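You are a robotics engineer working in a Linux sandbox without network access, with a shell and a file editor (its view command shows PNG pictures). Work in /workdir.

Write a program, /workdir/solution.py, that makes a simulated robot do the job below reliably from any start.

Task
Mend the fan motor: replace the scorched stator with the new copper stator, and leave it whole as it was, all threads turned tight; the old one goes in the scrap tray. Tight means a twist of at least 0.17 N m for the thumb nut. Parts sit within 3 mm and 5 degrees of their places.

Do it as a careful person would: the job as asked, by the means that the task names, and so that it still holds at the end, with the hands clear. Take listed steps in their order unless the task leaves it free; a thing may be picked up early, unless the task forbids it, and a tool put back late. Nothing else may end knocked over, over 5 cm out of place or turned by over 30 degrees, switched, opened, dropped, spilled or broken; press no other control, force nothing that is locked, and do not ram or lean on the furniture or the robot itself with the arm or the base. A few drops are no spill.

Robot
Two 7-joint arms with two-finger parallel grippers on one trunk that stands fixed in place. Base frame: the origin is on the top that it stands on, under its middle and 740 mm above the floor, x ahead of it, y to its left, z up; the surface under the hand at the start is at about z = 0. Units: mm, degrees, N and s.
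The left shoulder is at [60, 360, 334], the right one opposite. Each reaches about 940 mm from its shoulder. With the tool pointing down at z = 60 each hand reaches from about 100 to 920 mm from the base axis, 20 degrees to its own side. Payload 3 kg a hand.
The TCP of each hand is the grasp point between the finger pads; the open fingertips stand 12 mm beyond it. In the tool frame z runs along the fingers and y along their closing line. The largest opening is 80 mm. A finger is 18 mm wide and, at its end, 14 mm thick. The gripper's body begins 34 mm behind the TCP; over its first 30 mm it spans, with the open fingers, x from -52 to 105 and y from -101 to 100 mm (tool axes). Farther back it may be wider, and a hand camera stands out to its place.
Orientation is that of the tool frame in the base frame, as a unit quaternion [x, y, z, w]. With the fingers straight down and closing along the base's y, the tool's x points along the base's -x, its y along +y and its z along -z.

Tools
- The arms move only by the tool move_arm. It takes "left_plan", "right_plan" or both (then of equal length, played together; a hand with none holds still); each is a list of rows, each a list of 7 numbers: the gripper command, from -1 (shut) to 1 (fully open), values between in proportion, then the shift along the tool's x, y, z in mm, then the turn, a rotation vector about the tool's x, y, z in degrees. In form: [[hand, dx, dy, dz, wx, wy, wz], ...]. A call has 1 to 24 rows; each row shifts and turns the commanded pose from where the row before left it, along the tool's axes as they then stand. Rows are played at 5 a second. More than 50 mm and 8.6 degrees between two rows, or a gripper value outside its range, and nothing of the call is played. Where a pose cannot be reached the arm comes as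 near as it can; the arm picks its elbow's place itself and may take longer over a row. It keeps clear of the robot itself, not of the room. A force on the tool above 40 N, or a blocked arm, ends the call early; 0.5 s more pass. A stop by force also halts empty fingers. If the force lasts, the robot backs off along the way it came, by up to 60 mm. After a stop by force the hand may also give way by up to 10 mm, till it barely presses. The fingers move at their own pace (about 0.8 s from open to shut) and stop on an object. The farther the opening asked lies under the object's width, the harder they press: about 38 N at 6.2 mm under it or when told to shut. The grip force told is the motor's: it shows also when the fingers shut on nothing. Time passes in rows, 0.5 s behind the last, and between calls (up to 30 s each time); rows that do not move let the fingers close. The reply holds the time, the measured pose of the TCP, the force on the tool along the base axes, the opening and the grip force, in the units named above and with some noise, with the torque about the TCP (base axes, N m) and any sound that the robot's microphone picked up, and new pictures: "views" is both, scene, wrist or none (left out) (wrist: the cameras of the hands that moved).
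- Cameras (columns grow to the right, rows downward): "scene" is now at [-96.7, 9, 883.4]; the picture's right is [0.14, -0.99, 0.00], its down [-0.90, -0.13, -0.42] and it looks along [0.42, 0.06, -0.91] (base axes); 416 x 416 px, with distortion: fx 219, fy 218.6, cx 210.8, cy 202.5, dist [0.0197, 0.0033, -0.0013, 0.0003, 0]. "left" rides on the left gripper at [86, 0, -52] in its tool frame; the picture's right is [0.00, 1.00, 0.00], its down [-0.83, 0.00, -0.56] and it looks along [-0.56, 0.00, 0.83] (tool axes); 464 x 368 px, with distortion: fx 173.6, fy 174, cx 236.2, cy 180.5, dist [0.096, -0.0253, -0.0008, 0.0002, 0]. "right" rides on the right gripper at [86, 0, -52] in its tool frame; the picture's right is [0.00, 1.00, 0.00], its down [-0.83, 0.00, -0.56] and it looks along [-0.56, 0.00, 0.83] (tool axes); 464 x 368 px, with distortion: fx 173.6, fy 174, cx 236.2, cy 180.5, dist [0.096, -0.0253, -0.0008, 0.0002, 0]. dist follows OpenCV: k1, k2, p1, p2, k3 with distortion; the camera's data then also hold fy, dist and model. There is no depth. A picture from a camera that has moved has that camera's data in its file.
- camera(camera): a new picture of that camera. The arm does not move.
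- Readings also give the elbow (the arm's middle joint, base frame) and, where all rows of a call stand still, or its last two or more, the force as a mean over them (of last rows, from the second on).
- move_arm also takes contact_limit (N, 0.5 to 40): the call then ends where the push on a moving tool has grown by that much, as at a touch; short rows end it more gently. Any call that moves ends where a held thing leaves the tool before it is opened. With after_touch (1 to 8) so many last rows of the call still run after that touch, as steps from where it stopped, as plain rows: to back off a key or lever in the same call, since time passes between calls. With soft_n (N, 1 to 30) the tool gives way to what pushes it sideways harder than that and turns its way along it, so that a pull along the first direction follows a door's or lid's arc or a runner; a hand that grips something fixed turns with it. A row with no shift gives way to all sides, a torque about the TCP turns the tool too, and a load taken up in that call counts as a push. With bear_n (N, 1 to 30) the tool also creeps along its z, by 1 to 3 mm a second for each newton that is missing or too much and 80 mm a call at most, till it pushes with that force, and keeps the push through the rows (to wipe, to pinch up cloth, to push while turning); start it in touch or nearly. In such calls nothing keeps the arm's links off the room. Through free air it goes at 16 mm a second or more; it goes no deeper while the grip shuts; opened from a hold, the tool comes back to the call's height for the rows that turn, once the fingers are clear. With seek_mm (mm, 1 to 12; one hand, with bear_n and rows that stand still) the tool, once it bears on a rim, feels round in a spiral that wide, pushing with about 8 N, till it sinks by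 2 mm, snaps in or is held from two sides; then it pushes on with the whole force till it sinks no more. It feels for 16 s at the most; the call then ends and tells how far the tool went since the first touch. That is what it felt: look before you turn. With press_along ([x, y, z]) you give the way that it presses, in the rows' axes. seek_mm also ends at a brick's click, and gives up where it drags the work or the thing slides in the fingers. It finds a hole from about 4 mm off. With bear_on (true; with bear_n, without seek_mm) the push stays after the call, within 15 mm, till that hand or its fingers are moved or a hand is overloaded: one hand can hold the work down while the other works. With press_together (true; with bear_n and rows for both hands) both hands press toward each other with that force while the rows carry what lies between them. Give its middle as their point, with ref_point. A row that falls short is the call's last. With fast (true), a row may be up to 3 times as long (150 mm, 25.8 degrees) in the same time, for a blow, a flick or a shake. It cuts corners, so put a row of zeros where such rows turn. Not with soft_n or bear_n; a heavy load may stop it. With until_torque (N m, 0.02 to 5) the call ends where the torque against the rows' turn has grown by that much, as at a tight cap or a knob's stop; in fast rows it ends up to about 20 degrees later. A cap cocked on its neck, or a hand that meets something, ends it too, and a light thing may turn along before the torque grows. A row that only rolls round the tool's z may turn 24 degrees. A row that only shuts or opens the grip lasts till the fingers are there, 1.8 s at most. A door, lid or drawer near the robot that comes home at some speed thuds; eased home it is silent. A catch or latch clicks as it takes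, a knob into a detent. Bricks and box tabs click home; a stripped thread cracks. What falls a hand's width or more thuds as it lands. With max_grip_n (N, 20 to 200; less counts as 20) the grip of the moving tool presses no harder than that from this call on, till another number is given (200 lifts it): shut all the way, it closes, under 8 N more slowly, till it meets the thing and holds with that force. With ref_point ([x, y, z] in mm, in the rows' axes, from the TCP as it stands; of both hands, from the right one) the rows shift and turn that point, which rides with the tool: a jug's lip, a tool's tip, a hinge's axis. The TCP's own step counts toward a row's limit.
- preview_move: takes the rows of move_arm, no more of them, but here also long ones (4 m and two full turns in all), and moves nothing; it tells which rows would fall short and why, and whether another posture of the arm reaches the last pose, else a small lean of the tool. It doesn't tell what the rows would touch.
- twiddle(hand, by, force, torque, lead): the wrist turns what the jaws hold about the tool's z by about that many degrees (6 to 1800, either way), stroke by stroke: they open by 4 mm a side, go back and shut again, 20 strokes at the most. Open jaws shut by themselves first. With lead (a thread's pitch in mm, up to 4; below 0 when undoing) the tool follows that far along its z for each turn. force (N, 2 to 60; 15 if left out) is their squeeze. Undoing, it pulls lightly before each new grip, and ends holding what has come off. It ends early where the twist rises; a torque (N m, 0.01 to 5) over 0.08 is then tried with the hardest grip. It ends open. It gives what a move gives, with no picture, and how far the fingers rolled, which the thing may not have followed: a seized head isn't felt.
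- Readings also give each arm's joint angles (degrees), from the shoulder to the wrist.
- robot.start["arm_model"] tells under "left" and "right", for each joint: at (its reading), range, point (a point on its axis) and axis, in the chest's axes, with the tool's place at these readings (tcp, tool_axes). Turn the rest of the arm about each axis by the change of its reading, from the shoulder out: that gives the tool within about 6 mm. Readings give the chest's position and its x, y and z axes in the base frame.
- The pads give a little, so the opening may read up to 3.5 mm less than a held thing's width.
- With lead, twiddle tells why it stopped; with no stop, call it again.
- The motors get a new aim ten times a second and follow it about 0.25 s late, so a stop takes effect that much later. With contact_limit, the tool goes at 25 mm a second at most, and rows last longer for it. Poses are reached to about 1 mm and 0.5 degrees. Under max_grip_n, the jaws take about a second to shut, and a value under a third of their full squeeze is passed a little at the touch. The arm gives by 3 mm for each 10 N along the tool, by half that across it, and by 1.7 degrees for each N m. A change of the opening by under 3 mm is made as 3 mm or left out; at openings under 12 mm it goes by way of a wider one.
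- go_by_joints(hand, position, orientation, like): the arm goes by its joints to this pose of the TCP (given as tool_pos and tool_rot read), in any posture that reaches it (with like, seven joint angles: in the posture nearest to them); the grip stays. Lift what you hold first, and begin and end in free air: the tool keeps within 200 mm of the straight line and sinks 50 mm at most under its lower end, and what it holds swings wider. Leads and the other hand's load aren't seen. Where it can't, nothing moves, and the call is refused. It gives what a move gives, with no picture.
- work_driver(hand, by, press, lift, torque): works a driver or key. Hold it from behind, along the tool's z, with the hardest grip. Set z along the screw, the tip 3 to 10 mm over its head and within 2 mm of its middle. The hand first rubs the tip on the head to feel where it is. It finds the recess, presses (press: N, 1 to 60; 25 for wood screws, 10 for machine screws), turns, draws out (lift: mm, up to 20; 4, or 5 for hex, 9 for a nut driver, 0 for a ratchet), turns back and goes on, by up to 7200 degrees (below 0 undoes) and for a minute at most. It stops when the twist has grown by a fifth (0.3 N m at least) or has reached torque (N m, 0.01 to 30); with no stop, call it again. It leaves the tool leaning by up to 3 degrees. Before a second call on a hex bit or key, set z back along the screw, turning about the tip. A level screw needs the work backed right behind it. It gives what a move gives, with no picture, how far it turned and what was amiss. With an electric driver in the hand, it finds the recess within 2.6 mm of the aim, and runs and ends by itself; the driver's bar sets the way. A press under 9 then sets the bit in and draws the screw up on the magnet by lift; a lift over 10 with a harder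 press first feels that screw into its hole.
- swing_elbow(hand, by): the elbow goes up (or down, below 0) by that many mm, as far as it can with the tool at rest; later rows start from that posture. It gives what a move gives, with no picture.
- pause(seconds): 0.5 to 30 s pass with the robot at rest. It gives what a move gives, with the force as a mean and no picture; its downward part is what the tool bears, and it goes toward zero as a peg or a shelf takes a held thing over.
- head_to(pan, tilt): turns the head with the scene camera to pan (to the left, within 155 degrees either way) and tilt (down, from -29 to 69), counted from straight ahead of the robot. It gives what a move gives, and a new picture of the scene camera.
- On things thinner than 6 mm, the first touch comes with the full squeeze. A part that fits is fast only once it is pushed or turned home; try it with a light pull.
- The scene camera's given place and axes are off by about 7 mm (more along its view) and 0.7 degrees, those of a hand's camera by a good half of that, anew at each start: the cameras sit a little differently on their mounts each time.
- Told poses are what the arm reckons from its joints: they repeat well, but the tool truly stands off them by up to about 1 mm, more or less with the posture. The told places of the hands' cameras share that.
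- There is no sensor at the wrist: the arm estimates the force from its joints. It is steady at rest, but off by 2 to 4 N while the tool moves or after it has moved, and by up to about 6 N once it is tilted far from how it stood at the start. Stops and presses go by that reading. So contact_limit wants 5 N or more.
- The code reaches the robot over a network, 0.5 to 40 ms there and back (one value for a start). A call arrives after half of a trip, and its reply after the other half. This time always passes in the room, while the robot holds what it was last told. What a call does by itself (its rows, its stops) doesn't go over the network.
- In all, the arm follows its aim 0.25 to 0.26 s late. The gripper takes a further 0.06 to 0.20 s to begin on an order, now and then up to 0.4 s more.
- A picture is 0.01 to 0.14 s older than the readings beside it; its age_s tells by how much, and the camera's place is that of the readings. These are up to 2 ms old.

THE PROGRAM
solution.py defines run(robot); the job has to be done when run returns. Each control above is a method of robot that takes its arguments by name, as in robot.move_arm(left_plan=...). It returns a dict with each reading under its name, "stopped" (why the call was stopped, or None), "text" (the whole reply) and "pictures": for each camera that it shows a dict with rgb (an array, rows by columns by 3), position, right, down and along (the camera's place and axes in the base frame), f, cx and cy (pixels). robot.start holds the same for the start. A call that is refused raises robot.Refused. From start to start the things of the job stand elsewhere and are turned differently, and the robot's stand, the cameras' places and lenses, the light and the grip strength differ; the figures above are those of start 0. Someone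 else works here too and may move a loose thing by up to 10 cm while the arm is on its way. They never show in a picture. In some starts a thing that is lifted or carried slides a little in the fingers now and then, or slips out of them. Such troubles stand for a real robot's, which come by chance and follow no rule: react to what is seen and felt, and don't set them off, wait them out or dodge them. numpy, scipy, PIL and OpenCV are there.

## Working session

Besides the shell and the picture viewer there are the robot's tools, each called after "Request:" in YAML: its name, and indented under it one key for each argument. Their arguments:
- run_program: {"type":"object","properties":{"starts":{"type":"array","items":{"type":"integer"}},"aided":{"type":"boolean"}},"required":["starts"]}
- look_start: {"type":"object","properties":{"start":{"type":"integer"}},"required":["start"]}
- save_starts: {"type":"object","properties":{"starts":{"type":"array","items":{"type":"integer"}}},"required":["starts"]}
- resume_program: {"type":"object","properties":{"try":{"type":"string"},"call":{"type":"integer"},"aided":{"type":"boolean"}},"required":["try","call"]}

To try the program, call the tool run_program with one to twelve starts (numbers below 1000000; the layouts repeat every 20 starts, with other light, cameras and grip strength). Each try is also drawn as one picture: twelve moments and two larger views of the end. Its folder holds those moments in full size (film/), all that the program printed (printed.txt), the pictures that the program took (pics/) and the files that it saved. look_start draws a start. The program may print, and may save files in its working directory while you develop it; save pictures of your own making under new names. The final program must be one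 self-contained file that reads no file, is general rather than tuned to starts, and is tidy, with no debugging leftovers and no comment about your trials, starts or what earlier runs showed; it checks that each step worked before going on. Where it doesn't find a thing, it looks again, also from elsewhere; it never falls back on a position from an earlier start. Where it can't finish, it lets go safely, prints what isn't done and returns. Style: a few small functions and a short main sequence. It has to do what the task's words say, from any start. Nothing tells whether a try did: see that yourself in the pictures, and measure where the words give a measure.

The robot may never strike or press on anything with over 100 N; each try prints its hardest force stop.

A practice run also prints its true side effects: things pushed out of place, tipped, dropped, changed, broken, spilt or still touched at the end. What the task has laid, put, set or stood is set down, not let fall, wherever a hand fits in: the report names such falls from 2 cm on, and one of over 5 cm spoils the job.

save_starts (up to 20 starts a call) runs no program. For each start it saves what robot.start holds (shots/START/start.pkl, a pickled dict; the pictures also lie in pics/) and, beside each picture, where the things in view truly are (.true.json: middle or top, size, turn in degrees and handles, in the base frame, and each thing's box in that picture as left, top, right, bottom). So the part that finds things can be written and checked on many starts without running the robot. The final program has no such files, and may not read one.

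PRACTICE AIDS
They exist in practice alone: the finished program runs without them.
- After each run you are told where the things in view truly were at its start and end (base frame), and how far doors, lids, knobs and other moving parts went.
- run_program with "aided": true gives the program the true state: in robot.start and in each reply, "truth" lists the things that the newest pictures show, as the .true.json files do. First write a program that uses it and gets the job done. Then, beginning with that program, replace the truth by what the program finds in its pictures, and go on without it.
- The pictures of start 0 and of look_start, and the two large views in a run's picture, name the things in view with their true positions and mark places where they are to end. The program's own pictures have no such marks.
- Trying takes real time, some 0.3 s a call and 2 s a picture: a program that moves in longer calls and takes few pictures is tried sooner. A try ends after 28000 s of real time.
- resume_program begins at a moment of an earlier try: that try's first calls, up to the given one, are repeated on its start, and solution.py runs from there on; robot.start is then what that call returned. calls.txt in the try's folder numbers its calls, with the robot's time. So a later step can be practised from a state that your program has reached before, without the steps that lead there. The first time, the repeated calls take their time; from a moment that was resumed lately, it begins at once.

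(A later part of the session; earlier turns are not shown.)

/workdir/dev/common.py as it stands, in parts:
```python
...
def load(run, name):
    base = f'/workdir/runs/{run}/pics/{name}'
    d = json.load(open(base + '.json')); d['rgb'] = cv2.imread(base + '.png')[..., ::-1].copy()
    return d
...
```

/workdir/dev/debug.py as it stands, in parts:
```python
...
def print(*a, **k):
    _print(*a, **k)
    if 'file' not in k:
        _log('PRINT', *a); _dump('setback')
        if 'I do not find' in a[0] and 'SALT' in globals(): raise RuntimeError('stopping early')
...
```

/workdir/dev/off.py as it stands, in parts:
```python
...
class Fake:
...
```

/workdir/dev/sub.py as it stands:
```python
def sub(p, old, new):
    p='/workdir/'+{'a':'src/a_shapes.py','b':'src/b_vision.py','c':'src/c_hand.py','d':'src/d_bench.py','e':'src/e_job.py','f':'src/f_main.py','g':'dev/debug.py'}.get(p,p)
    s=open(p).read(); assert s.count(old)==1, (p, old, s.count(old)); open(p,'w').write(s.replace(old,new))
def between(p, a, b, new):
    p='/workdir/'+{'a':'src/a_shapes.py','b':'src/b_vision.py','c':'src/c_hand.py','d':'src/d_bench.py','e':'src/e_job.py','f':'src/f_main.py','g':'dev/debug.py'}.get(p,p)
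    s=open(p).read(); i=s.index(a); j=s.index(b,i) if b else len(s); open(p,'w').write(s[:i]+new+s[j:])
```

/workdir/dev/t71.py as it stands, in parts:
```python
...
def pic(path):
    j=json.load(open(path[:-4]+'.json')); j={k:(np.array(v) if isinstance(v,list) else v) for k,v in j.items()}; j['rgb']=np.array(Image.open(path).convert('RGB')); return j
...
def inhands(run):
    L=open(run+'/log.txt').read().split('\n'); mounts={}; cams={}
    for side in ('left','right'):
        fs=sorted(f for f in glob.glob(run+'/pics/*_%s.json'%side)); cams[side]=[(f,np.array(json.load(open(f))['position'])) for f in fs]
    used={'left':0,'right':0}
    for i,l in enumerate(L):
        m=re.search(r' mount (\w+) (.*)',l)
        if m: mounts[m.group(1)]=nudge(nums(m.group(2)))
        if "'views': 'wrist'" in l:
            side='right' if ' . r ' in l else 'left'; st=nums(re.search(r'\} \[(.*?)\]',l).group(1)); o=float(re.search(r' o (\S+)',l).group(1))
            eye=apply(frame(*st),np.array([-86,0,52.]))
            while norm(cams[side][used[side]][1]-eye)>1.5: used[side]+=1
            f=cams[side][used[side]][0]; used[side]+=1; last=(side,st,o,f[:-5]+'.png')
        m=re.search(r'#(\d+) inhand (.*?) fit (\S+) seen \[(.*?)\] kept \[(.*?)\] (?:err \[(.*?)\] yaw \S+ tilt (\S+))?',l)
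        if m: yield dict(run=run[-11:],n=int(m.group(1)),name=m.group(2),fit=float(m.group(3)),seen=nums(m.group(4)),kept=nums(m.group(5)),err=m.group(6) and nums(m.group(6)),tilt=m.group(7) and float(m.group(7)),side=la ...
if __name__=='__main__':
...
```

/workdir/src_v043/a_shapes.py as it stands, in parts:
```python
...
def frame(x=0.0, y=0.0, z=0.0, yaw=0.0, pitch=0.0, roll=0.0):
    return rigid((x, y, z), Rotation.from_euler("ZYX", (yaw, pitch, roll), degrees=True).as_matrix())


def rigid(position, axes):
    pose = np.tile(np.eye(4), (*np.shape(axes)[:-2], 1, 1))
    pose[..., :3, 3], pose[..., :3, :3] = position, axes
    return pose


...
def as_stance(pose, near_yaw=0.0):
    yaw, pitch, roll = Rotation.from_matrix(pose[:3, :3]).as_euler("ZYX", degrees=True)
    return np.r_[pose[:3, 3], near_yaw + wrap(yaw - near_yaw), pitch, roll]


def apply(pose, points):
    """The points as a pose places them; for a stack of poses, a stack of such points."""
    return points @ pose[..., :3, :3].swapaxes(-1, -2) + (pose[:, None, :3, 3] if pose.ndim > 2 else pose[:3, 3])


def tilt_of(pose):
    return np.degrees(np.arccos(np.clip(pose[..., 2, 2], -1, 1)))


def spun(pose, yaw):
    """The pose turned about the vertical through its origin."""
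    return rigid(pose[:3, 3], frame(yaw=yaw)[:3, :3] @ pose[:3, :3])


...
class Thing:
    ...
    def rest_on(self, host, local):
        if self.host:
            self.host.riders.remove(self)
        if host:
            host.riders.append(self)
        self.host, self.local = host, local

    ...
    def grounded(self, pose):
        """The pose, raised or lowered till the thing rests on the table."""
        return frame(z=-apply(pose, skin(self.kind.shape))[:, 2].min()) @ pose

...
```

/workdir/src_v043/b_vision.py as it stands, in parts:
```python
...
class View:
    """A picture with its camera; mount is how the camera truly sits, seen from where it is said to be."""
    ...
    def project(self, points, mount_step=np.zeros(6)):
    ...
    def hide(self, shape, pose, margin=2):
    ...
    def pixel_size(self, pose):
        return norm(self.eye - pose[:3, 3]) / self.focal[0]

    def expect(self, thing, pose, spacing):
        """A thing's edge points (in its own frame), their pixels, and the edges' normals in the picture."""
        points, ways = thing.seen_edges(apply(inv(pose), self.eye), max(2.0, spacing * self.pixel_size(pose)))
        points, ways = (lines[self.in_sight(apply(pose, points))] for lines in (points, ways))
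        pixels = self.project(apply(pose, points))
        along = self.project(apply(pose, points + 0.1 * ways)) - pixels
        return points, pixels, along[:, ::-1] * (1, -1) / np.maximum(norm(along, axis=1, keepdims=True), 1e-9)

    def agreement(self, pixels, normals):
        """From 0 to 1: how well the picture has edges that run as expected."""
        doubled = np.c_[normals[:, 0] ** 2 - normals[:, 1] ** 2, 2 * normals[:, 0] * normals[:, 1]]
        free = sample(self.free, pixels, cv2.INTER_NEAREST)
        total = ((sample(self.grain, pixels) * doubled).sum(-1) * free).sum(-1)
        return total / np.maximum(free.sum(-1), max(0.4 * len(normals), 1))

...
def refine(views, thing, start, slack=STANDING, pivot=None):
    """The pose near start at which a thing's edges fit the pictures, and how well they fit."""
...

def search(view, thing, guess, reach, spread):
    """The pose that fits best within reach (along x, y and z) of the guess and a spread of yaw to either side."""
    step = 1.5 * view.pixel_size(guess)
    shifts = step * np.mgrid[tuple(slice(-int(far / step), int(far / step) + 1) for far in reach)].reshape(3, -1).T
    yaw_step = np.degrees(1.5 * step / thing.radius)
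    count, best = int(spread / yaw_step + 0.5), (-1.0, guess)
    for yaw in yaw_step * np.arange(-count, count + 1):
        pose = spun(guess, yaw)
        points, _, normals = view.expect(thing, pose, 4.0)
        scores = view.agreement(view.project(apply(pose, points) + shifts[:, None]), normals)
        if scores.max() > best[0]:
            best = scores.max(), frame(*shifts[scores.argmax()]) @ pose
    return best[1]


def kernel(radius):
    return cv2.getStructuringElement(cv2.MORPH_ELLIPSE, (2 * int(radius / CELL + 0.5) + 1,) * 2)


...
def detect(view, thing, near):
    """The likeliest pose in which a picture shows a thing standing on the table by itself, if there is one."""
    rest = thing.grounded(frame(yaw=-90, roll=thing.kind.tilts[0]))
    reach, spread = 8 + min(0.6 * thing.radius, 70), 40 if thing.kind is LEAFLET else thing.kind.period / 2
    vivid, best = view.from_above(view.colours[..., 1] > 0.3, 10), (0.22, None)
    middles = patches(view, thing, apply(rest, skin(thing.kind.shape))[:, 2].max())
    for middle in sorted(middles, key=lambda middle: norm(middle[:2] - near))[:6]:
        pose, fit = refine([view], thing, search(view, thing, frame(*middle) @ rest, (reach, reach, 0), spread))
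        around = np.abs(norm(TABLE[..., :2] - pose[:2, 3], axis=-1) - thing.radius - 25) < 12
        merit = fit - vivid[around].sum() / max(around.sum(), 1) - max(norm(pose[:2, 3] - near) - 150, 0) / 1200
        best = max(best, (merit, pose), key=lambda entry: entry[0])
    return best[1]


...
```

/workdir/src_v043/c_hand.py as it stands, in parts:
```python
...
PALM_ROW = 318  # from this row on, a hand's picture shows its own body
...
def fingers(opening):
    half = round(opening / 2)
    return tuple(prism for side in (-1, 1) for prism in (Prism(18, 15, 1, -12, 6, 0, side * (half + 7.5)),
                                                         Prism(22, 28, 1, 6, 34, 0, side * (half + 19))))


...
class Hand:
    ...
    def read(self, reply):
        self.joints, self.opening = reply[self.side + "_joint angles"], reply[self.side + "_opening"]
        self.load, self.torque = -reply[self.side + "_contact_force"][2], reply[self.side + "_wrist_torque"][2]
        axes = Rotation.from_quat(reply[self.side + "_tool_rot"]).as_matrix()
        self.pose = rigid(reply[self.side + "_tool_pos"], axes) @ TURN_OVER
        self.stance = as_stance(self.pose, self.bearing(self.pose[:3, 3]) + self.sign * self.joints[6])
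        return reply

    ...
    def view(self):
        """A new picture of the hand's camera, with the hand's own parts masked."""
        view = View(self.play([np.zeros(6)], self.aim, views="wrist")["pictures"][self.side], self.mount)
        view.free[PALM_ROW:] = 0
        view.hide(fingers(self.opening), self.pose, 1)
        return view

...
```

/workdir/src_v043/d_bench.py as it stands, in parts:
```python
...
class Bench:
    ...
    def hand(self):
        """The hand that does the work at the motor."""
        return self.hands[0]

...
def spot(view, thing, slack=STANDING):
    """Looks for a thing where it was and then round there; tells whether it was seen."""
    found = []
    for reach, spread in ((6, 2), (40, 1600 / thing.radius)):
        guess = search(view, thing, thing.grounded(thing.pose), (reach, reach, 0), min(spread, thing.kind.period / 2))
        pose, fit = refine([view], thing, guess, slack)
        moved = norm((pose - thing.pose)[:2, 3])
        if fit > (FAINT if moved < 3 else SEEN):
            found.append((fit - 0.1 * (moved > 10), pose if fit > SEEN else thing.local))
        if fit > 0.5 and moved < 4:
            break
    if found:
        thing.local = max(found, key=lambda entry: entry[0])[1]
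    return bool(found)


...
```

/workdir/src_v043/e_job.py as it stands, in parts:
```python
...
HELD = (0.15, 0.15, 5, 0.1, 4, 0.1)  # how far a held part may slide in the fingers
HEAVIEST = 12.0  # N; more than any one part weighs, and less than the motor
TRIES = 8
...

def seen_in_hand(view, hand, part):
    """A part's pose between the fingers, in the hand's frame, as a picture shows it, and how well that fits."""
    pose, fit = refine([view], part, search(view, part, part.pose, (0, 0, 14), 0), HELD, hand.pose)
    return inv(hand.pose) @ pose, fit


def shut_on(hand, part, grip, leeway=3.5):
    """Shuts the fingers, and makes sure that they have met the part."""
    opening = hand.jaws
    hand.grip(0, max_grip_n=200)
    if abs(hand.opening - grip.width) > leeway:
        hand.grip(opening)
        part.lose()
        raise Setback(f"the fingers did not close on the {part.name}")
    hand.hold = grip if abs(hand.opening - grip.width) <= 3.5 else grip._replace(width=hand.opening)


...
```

View /workdir/dev/o.png

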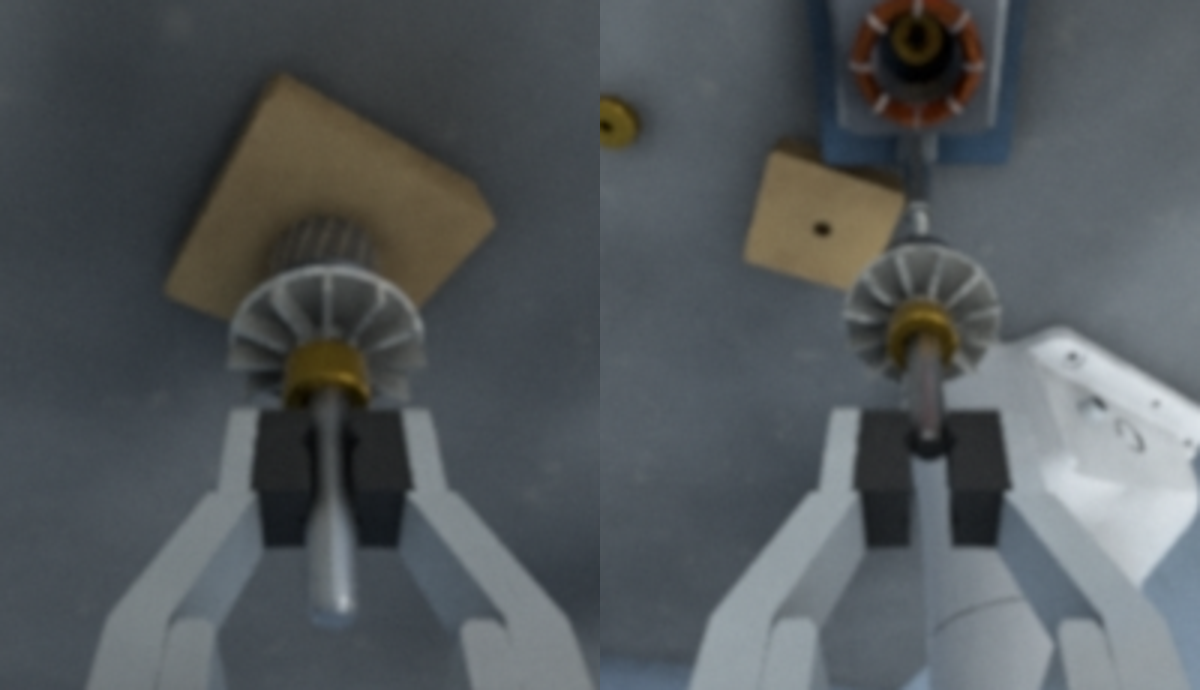

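```bash
cd /workdir && cat > /tmp/p.py <<'E'
import sys; sys.path.insert(0,'dev')
from sub import *
between('b','def search(','def kernel(','''def best_of(view, thing, poses, shifts):
    """Of all the poses, each moved by each of the shifts, the one that fits a picture best."""
    best = (-1.0, None)
    for pose in poses:
        points, _, normals = view.expect(thing, pose, 4.0)
        scores = view.agreement(view.project(apply(pose, points) + shifts[:, None]), normals)
        if scores.max() > best[0]:
            best = scores.max(), frame(*shifts[scores.argmax()]) @ pose
    return best[1]


def search(view, thing, guess, reach, spread):
    """The pose on the table that fits best within reach of the guess and a spread of yaw to either side."""
    step = 1.5 * view.pixel_size(guess)
    yaw_step, across = np.degrees(1.5 * step / thing.radius), int(reach / step)
    count = int(spread / yaw_step + 0.5)
    return best_of(view, thing, [spun(guess, yaw) for yaw in yaw_step * np.arange(-count, count + 1)],
                   step * np.mgrid[-across:across + 1, -across:across + 1, :1].reshape(3, -1).T)


''')
sub('b','search(view, thing, frame(*middle) @ rest, (reach, reach, 0), spread)','search(view, thing, frame(*middle) @ rest, reach, spread)')
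sub('d','thing.grounded(thing.pose), (reach, reach, 0), min(','thing.grounded(thing.pose), reach, min(')
between('e','def seen_in_hand(','def shut_on(','''def seen_in_hand(view, hand, part, swings=(0,), slides=SLIDES):
    """A part's pose between the fingers, in the hand's frame, as a picture shows it, and how well that fits."""
    poses = [hand.pose @ frame(pitch=swing) @ inv(hand.pose) @ part.pose for swing in swings]
    pose, fit = refine([view], part, best_of(view, part, poses, slides @ hand.pose[:3, :3].T), HELD, hand.pose)
    return inv(hand.pose) @ pose, fit


''')
sub('e','HEAVIEST = ','SLIDES = np.mgrid[:1, :1, -14:15.0].reshape(3, -1).T\nHEAVIEST = ')
E
python3 /tmp/p.py; cat > dev/t72.py <<'E'
exec(open('/workdir/dev/t71.py').read().split("if __name__")[0])
from multiprocessing import Pool
HALF={'collar':5,'new stator':20,'scorched stator':20,'rotor':53,'bracket':24.3,'thumb nut':7}
WIDE=np.mgrid[-6:7:1.5,:1,-30:8:1.2].reshape(3,-1).T
def one(r):
    b=Bench(Fake(0)); h=b.hand; part=next(t for t in b.parts if t.name==r['name'])
    h.pose=frame(*r['st']); p=pic(r['png'])
    cam=rigid(p['position'],np.c_[p['right'],p['down'],p['along']])
    part.rest_on(h,frame(*r['kept']))
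    v=View(p,r['mount']); v.free[PALM_ROW:]=0; v.hide(fingers(r['o']),h.pose,1)
    c=np.array([0,0,HALF[r['name']]]); true=apply(part.pose,c)-r['err']; out=dict(r)
    out['now']=v.fit(part,part.pose)
    for k,a in (('old',()),('new',(range(-24,25,4),WIDE))):
        s,f=seen_in_hand(v,h,part,*a); out[k]=(f,as_stance(s),inv(h.pose)[:3,:3]@(apply(h.pose@s,c)-true),tilt_of(h.pose@s)-r['tilt'])
    return out
if __name__=='__main__':
    R=[]
    for run in sorted(glob.glob('/workdir/runs/04[12346]_start*')):
        if not glob.glob(run+'/log.txt'): continue
        R+=[r for r in inhands(run) if r['err'] is not None and abs(r['kept'][4])<20 and np.abs(r['st'][4:]).max()<8 and r['o']<60 and not (r['name']=='thumb nut' and r['o']>30)]
    print(len(R)); t=time.time()
    with Pool(2) as p: O=p.map(one,R,20)
    pickle.dump(O,open('/workdir/dev/t72.pkl','wb')); print(time.time()-t)
E
OMP_NUM_THREADS=1 OPENBLAS_NUM_THREADS=1 python3 dev/t72.py
```

```text
Traceback (most recent call last):
  File "/workdir/dev/t72.py", line 20, in <module>
    R+=[r for r in inhands(run) if r['err'] is not None and abs(r['kept'][4])<20 and np.abs(r['st'][4:]).max()<8 and r['o']<60 and not (r['name']=='thumb nut' and r['o']>30)]
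                   ~~~~~~~^^^^^
  File "<string>", line 18, in inhands
IndexError: list index out of range
```

```bash
cd /workdir && python3 - <<'E'
import sys; sys.path.insert(0,'dev')
from sub import *
between('dev/t71.py',"            while norm(cams","        m=re.search(r'#(","""            k=next((k for k in range(used[side],min(used[side]+4,len(cams[side]))) if norm(cams[side][k][1]-eye)<1.5),None); last=None
            if k is not None: used[side]=k+1; last=(side,st,o,cams[side][k][0][:-5]+'.png')
""")
sub('dev/t71.py',"if m: yield","if m and last: yield")
E
OMP_NUM_THREADS=1 OPENBLAS_NUM_THREADS=1 python3 dev/t72.py; cat > dev/t73.py <<'E'
import pickle,numpy as np
np.set_printoptions(suppress=True,precision=1,linewidth=200)
O=pickle.load(open('/workdir/dev/t72.pkl','rb'))
for name in sorted({r['name'] for r in O}):
    for first in (True,False):
        R=[r for r in O if r['name']==name and r['first']==first]
        s=f'{name[:9]:9} first={first:d} n={len(R):3}'
        for k in ('old','new'):
            e=np.array([np.linalg.norm(r[k][2]) for r in R]); s+=f' | {k} err50/95/max {np.percentile(e,[50,95,100])} >4: {(e>4).sum()}'
        print(s)
for r in O:
    if not r['first'] and (np.linalg.norm(r['new'][2])>4 or np.linalg.norm(r['old'][2])>4) :
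        print(r['run'],r['n'],r['name'][:8],'kept err',r['err'],'now %.2f'%r['now'],*['| %.2f %s t%.0f'%(r[k][0],r[k][2],r[k][3]) for k in ('old','new')])
E
python3 dev/t73.py
```

```text
1035
64.48461413383484
bracket   first=1 n=104 | old err50/95/max [0.9 1.8 2.4] >4: 0 | new err50/95/max [0.9 2.4 6.6] >4: 2
bracket   first=0 n=105 | old err50/95/max [1.1 1.9 7.1] >4: 1 | new err50/95/max [1.3 2.8 5.2] >4: 3
collar    first=1 n=  1 | old err50/95/max [1.9 1.9 1.9] >4: 0 | new err50/95/max [3.6 3.6 3.6] >4: 0
collar    first=0 n=  1 | old err50/95/max [1.1 1.1 1.1] >4: 0 | new err50/95/max [1.8 1.8 1.8] >4: 0
new stato first=1 n= 61 | old err50/95/max [1.2 2.2 2.4] >4: 0 | new err50/95/max [1.6 4.7 5.6] >4: 8
new stato first=0 n= 58 | old err50/95/max [1.4 2.2 2.8] >4: 0 | new err50/95/max [2.  4.4 7.1] >4: 7
rotor     first=1 n=102 | old err50/95/max [1.2 2.1 2.3] >4: 0 | new err50/95/max [2.5 5.7 6.6] >4: 20
rotor     first=0 n= 98 | old err50/95/max [ 1.3  2.2 15.6] >4: 1 | new err50/95/max [2.2 5.3 7.2] >4: 12
scorched  first=1 n= 57 | old err50/95/max [1.6 2.3 2.7] >4: 0 | new err50/95/max [1.7 6.  7.1] >4: 6
scorched  first=0 n= 53 | old err50/95/max [1.6 2.3 2.8] >4: 0 | new err50/95/max [2.  3.7 5.3] >4: 2
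thumb nut first=1 n=205 | old err50/95/max [0.9 2.  6. ] >4: 2 | new err50/95/max [2.  5.5 7.6] >4: 32
thumb nut first=0 n=190 | old err50/95/max [1.  2.4 3.2] >4: 0 | new err50/95/max [2.2 5.3 7.1] >4: 25
041_start42 406 new stat kept err [-0.3  1.  -0.2] now 0.58 | 0.65 [ 1.  -0.7 -0.6] t1 | 0.63 [ 3.6  0.1 -2.4] t1
041_start42 478 thumb nu kept err [-0.2 -0.2 -0.2] now 0.61 | 0.68 [-0.6  0.1 -0. ] t2 | 0.73 [ 5.8  0.1 -3.9] t0
041_start61 133 thumb nu kept err [ 0.3 -0.3  0.5] now 0.79 | 0.86 [ 0.2 -0.4 -0.6] t1 | 0.85 [ 4.8 -0.5 -3.1] t2
041_start61 323 new stat kept err [-0.6  0.4 -1.1] now 0.68 | 0.82 [ 0.6  0.1 -0.7] t0 | 0.76 [ 3.2  0.9 -3. ] t1
041_start62 388 thumb nu kept err [-0.5  0.1 -0. ] now 0.61 | 0.70 [-0.6  0.4  0.1] t1 | 0.62 [ 5.7  0.2 -3.8] t2
041_start64 226 rotor kept err [-0.6  1.3 -0.5] now 0.42 | 0.54 [0.1 1.8 0.4] t-1 | 0.50 [ 4.3  1.7 -4.3] t2
041_start64 293 new stat kept err [-0.2  1.9 -0.3] now 0.61 | 0.77 [ 1.9  1.5 -0.8] t0 | 0.67 [-3.4  0.9  6.1] t6
041_start68 228 rotor kept err [0.9 0.9 0.8] now 0.55 | 0.56 [ 1.3 -0.1  0.6] t-1 | 0.55 [ 3.6  0.  -2.2] t0
041_start69 200 thumb nu kept err [-0.8  0.4 -4.9] now 0.14 | 0.34 [ 0.4  0.6 -0.5] t-177 | 0.42 [ 5.7  0.6 -3. ] t-166
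041_start69 634 new stat kept err [-0.6  1.8 -1.4] now 0.70 | 0.79 [ 2.   0.8 -1.7] t0 | 0.73 [ 3.2  0.2 -3. ] t1
041_start70 226 rotor kept err [-0.3 -0.4  0.1] now 0.55 | 0.55 [-0.7  0.   0.6] t0 | 0.56 [-2.8 -0.1  3.3] t2
041_start70 301 rotor kept err [-0.3 -0.9  0.6] now 0.56 | 0.57 [-1.  -0.   1.2] t0 | 0.52 [-3.8  0.   5. ] t3
041_start71 331 new stat kept err [-0.2  1.  -1.7] now 0.56 | 0.60 [-0.7 -0.8 -0.4] t2 | 0.62 [ 2.1 -0.5 -3.8] t1
041_start72 273 rotor kept err [-0.8  0.7 -0.3] now 0.58 | 0.62 [ 1.   0.7 -0.2] t0 | 0.57 [ 3.7  0.4 -3.1] t3
041_start72 318 new stat kept err [-0.7  0.8 -0.5] now 0.70 | 0.75 [ 0.9  1.1 -0.5] t0 | 0.74 [ 3.5  0.3 -2.8] t1
041_start72 388 thumb nu kept err [-0.3  0.2  0.5] now 0.75 | 0.83 [-0.6 -0.2  0.1] t2 | 0.80 [ 4.3 -0.1 -3. ] t1
042_start51 106 thumb nu kept err [ 0.4 -0.2 -0.1] now 0.76 | 0.88 [-0.2 -0.1 -0.9] t1 | 0.81 [-4.9  0.   2.1] t1
042_start54 502 thumb nu kept err [ 1.3  0.3 -0.5] now 0.63 | 0.76 [-1.3  1.4 -0.1] t2 | 0.67 [-4.5  1.2  2. ] t3
042_start56 177 thumb nu kept err [0.3 0.5 2.4] now 0.49 | 0.88 [-0.1 -0.5  0.6] t0 | 0.87 [ 6.2 -0.5 -3.5] t3
042_start56 473 thumb nu kept err [-0.3  0.1 -0.3] now 0.84 | 0.88 [-0.2 -0.4  0.2] t2 | 0.84 [ 4.5 -0.4 -2.7] t1
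042_start58 111 thumb nu kept err [-0.1  0.7  1.1] now 0.69 | 0.91 [ 1.   0.4 -0.6] t2 | 0.88 [-5.5  0.3  3.5] t2
042_start65 453 thumb nu kept err [0.5 0.2 0.7] now 0.89 | 0.90 [-0.7  0.1  0.7] t1 | 0.87 [-3.8  0.1  2.9] t3
042_start66 187 thumb nu kept err [-0.6 -0.7  1.6] now 0.55 | 0.84 [0.4 1.1 0. ] t2 | 0.82 [ 3.4  1.  -2. ] t3
042_start66 310 rotor kept err [-0.2 -0.4  0.2] now 0.53 | 0.56 [-0.   0.6  0.2] t0 | 0.51 [ 3.5  0.4 -3.8] t4
042_start67 395 thumb nu kept err [0.8 0.2 0.4] now 0.31 | 0.72 [-0.9  0.5  1.7] t3 | 0.78 [ 5.3  0.5 -2.1] t0
043_start80 218 bracket kept err [ 0.5  0.4 -0.2] now 0.45 | 0.70 [ 0.8 -0.9 -0.3] t-0 | 0.55 [ 3.8 -0.5 -1.4] t-0
043_start80 409 rotor kept err [-0.   0.7  0.1] now 0.54 | 0.62 [-0.  -0.2  0.4] t0 | 0.61 [ 3.6 -0.3 -2.5] t4
043_start80 471 bracket kept err [-0.1  0.7  1.3] now 0.43 | 0.64 [ 0.5 -0.2  0.7] t0 | 0.48 [ 5.   0.3 -1.4] t1
043_start83 622 thumb nu kept err [0.4 0.2 0.5] now 0.76 | 0.79 [-0.4  0.2  0.9] t0 | 0.79 [-3.6  0.1  2.6] t1
043_start84 661 thumb nu kept err [ 1.2 -0.2  0.5] now 0.78 | 0.85 [-0.9  1.1  0.9] t1 | 0.81 [-5.6  1.   4.1] t4
043_start86 373 scorched kept err [-1.4  0.5  1. ] now 0.48 | 0.85 [ 1.7  0.8 -1. ] t0 | 0.72 [ 4.2  0.  -3.2] t1
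043_start88 306 bracket kept err [ 0.9  0.6 -0.4] now 0.41 | 0.65 [ 1.1 -0.7  0. ] t1 | 0.46 [ 4.  -0.4 -1.3] t0
043_start88 437 rotor kept err [ 0.1 -0.2  0.2] now 0.50 | 0.48 [0.2 0.3 0.3] t0 | 0.49 [ 3.5  0.2 -3.4] t4
043_start90 457 thumb nu kept err [ 1.2 -0.1  0.1] now 0.61 | 0.71 [-0.9  0.6  0.5] t2 | 0.75 [ 3.9  0.6 -2.4] t0
043_start91 105 thumb nu kept err [-0.2  0.4  2.3] now 0.22 | 0.87 [ 0.6  0.  -0.6] t1 | 0.81 [-3.5 -0.1  2.6] t5
043_start91 192 thumb nu kept err [-0.6  0.1  3.3] now 0.12 | 0.88 [ 1.   0.4 -1.5] t2 | 0.88 [ 3.6  0.2 -3.4] t3
043_start91 340 rotor kept err [0.  0.2 0.9] now 0.57 | 0.57 [ 0.1 -0.   1.2] t0 | 0.53 [-3.3  0.   6.4] t4
46_start116 416 thumb nu kept err [ 0.8 -0.2 -0.3] now 0.53 | 0.68 [-0.5  1.1  0.1] t0 | 0.70 [ 4.3  1.  -2.9] t2
46_start121 334 new stat kept err [ 0.5  2.2 -1. ] now 0.72 | 0.82 [ 2.2  0.3 -1.3] t0 | 0.72 [ 3.4 -0.3 -2.8] t1
046_start75 186 thumb nu kept err [-0.2  0.5 -0.2] now 0.79 | 0.86 [ 0.8  0.5 -0.8] t2 | 0.85 [ 3.9  0.3 -2.7] t3
046_start75 443 thumb nu kept err [0.5 0.3 0.5] now 0.66 | 0.74 [-0.5 -0.2  0.5] t0 | 0.72 [ 5.7  0.1 -3.3] t3
046_start92 226 rotor kept err [0.4 1.  0.7] now 0.47 | 0.50 [ 1.  -0.8  0.7] t0 | 0.49 [ 3.1 -0.6 -2.7] t4
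046_start92 357 thumb nu kept err [0.5 0.8 0.5] now 0.74 | 0.80 [-1.1 -0.1 -0.3] t1 | 0.80 [ 3.5 -0.1 -3.4] t0
046_start95 98 thumb nu kept err [-0.4 -0.1  3. ] now 0.11 | 0.86 [ 0.3 -0.2  0. ] t3 | 0.82 [-3.5 -0.1  2.7] t1
046_start95 567 thumb nu kept err [-0.1  0.5  0.6] now 0.75 | 0.85 [-0.8 -0.2  1.1] t3 | 0.84 [ 3.8 -0.2 -1.9] t1
046_start96 314 rotor kept err [0.3 0.3 0.9] now 0.47 | 0.50 [ 0.6 -0.  -0.6] t1 | 0.56 [ 3.7 -0.2 -4.5] t4
046_start96 534 thumb nu kept err [0.3 0.1 0.1] now 0.73 | 0.79 [-0.6  0.3  0.6] t2 | 0.77 [-3.7  0.2  2.7] t4
046_start98 229 rotor kept err [-0.   0.7  0.8] now 0.57 | 0.56 [ 0.6 -0.1  1.2] t0 | 0.56 [-2.9 -0.1  5.5] t2
046_start98 252 scorched kept err [-2.6  1.4  3. ] now 0.29 | 0.79 [ 2.2  0.2 -0.8] t1 | 0.79 [ 3.9  0.2 -1.5] t-0
046_start98 299 rotor kept err [  4.1 -11.1  24.4] now -0.04 | 0.27 [-9.4  1.  12.4] t-13 | 0.54 [-0.5  1.1  3.1] t4
046_start98 350 bracket kept err [ 0.7 -0.7  0.2] now 0.17 | 0.31 [-0.7  0.1 -7. ] t-9 | 0.70 [0.7 0.3 1. ] t-0
```

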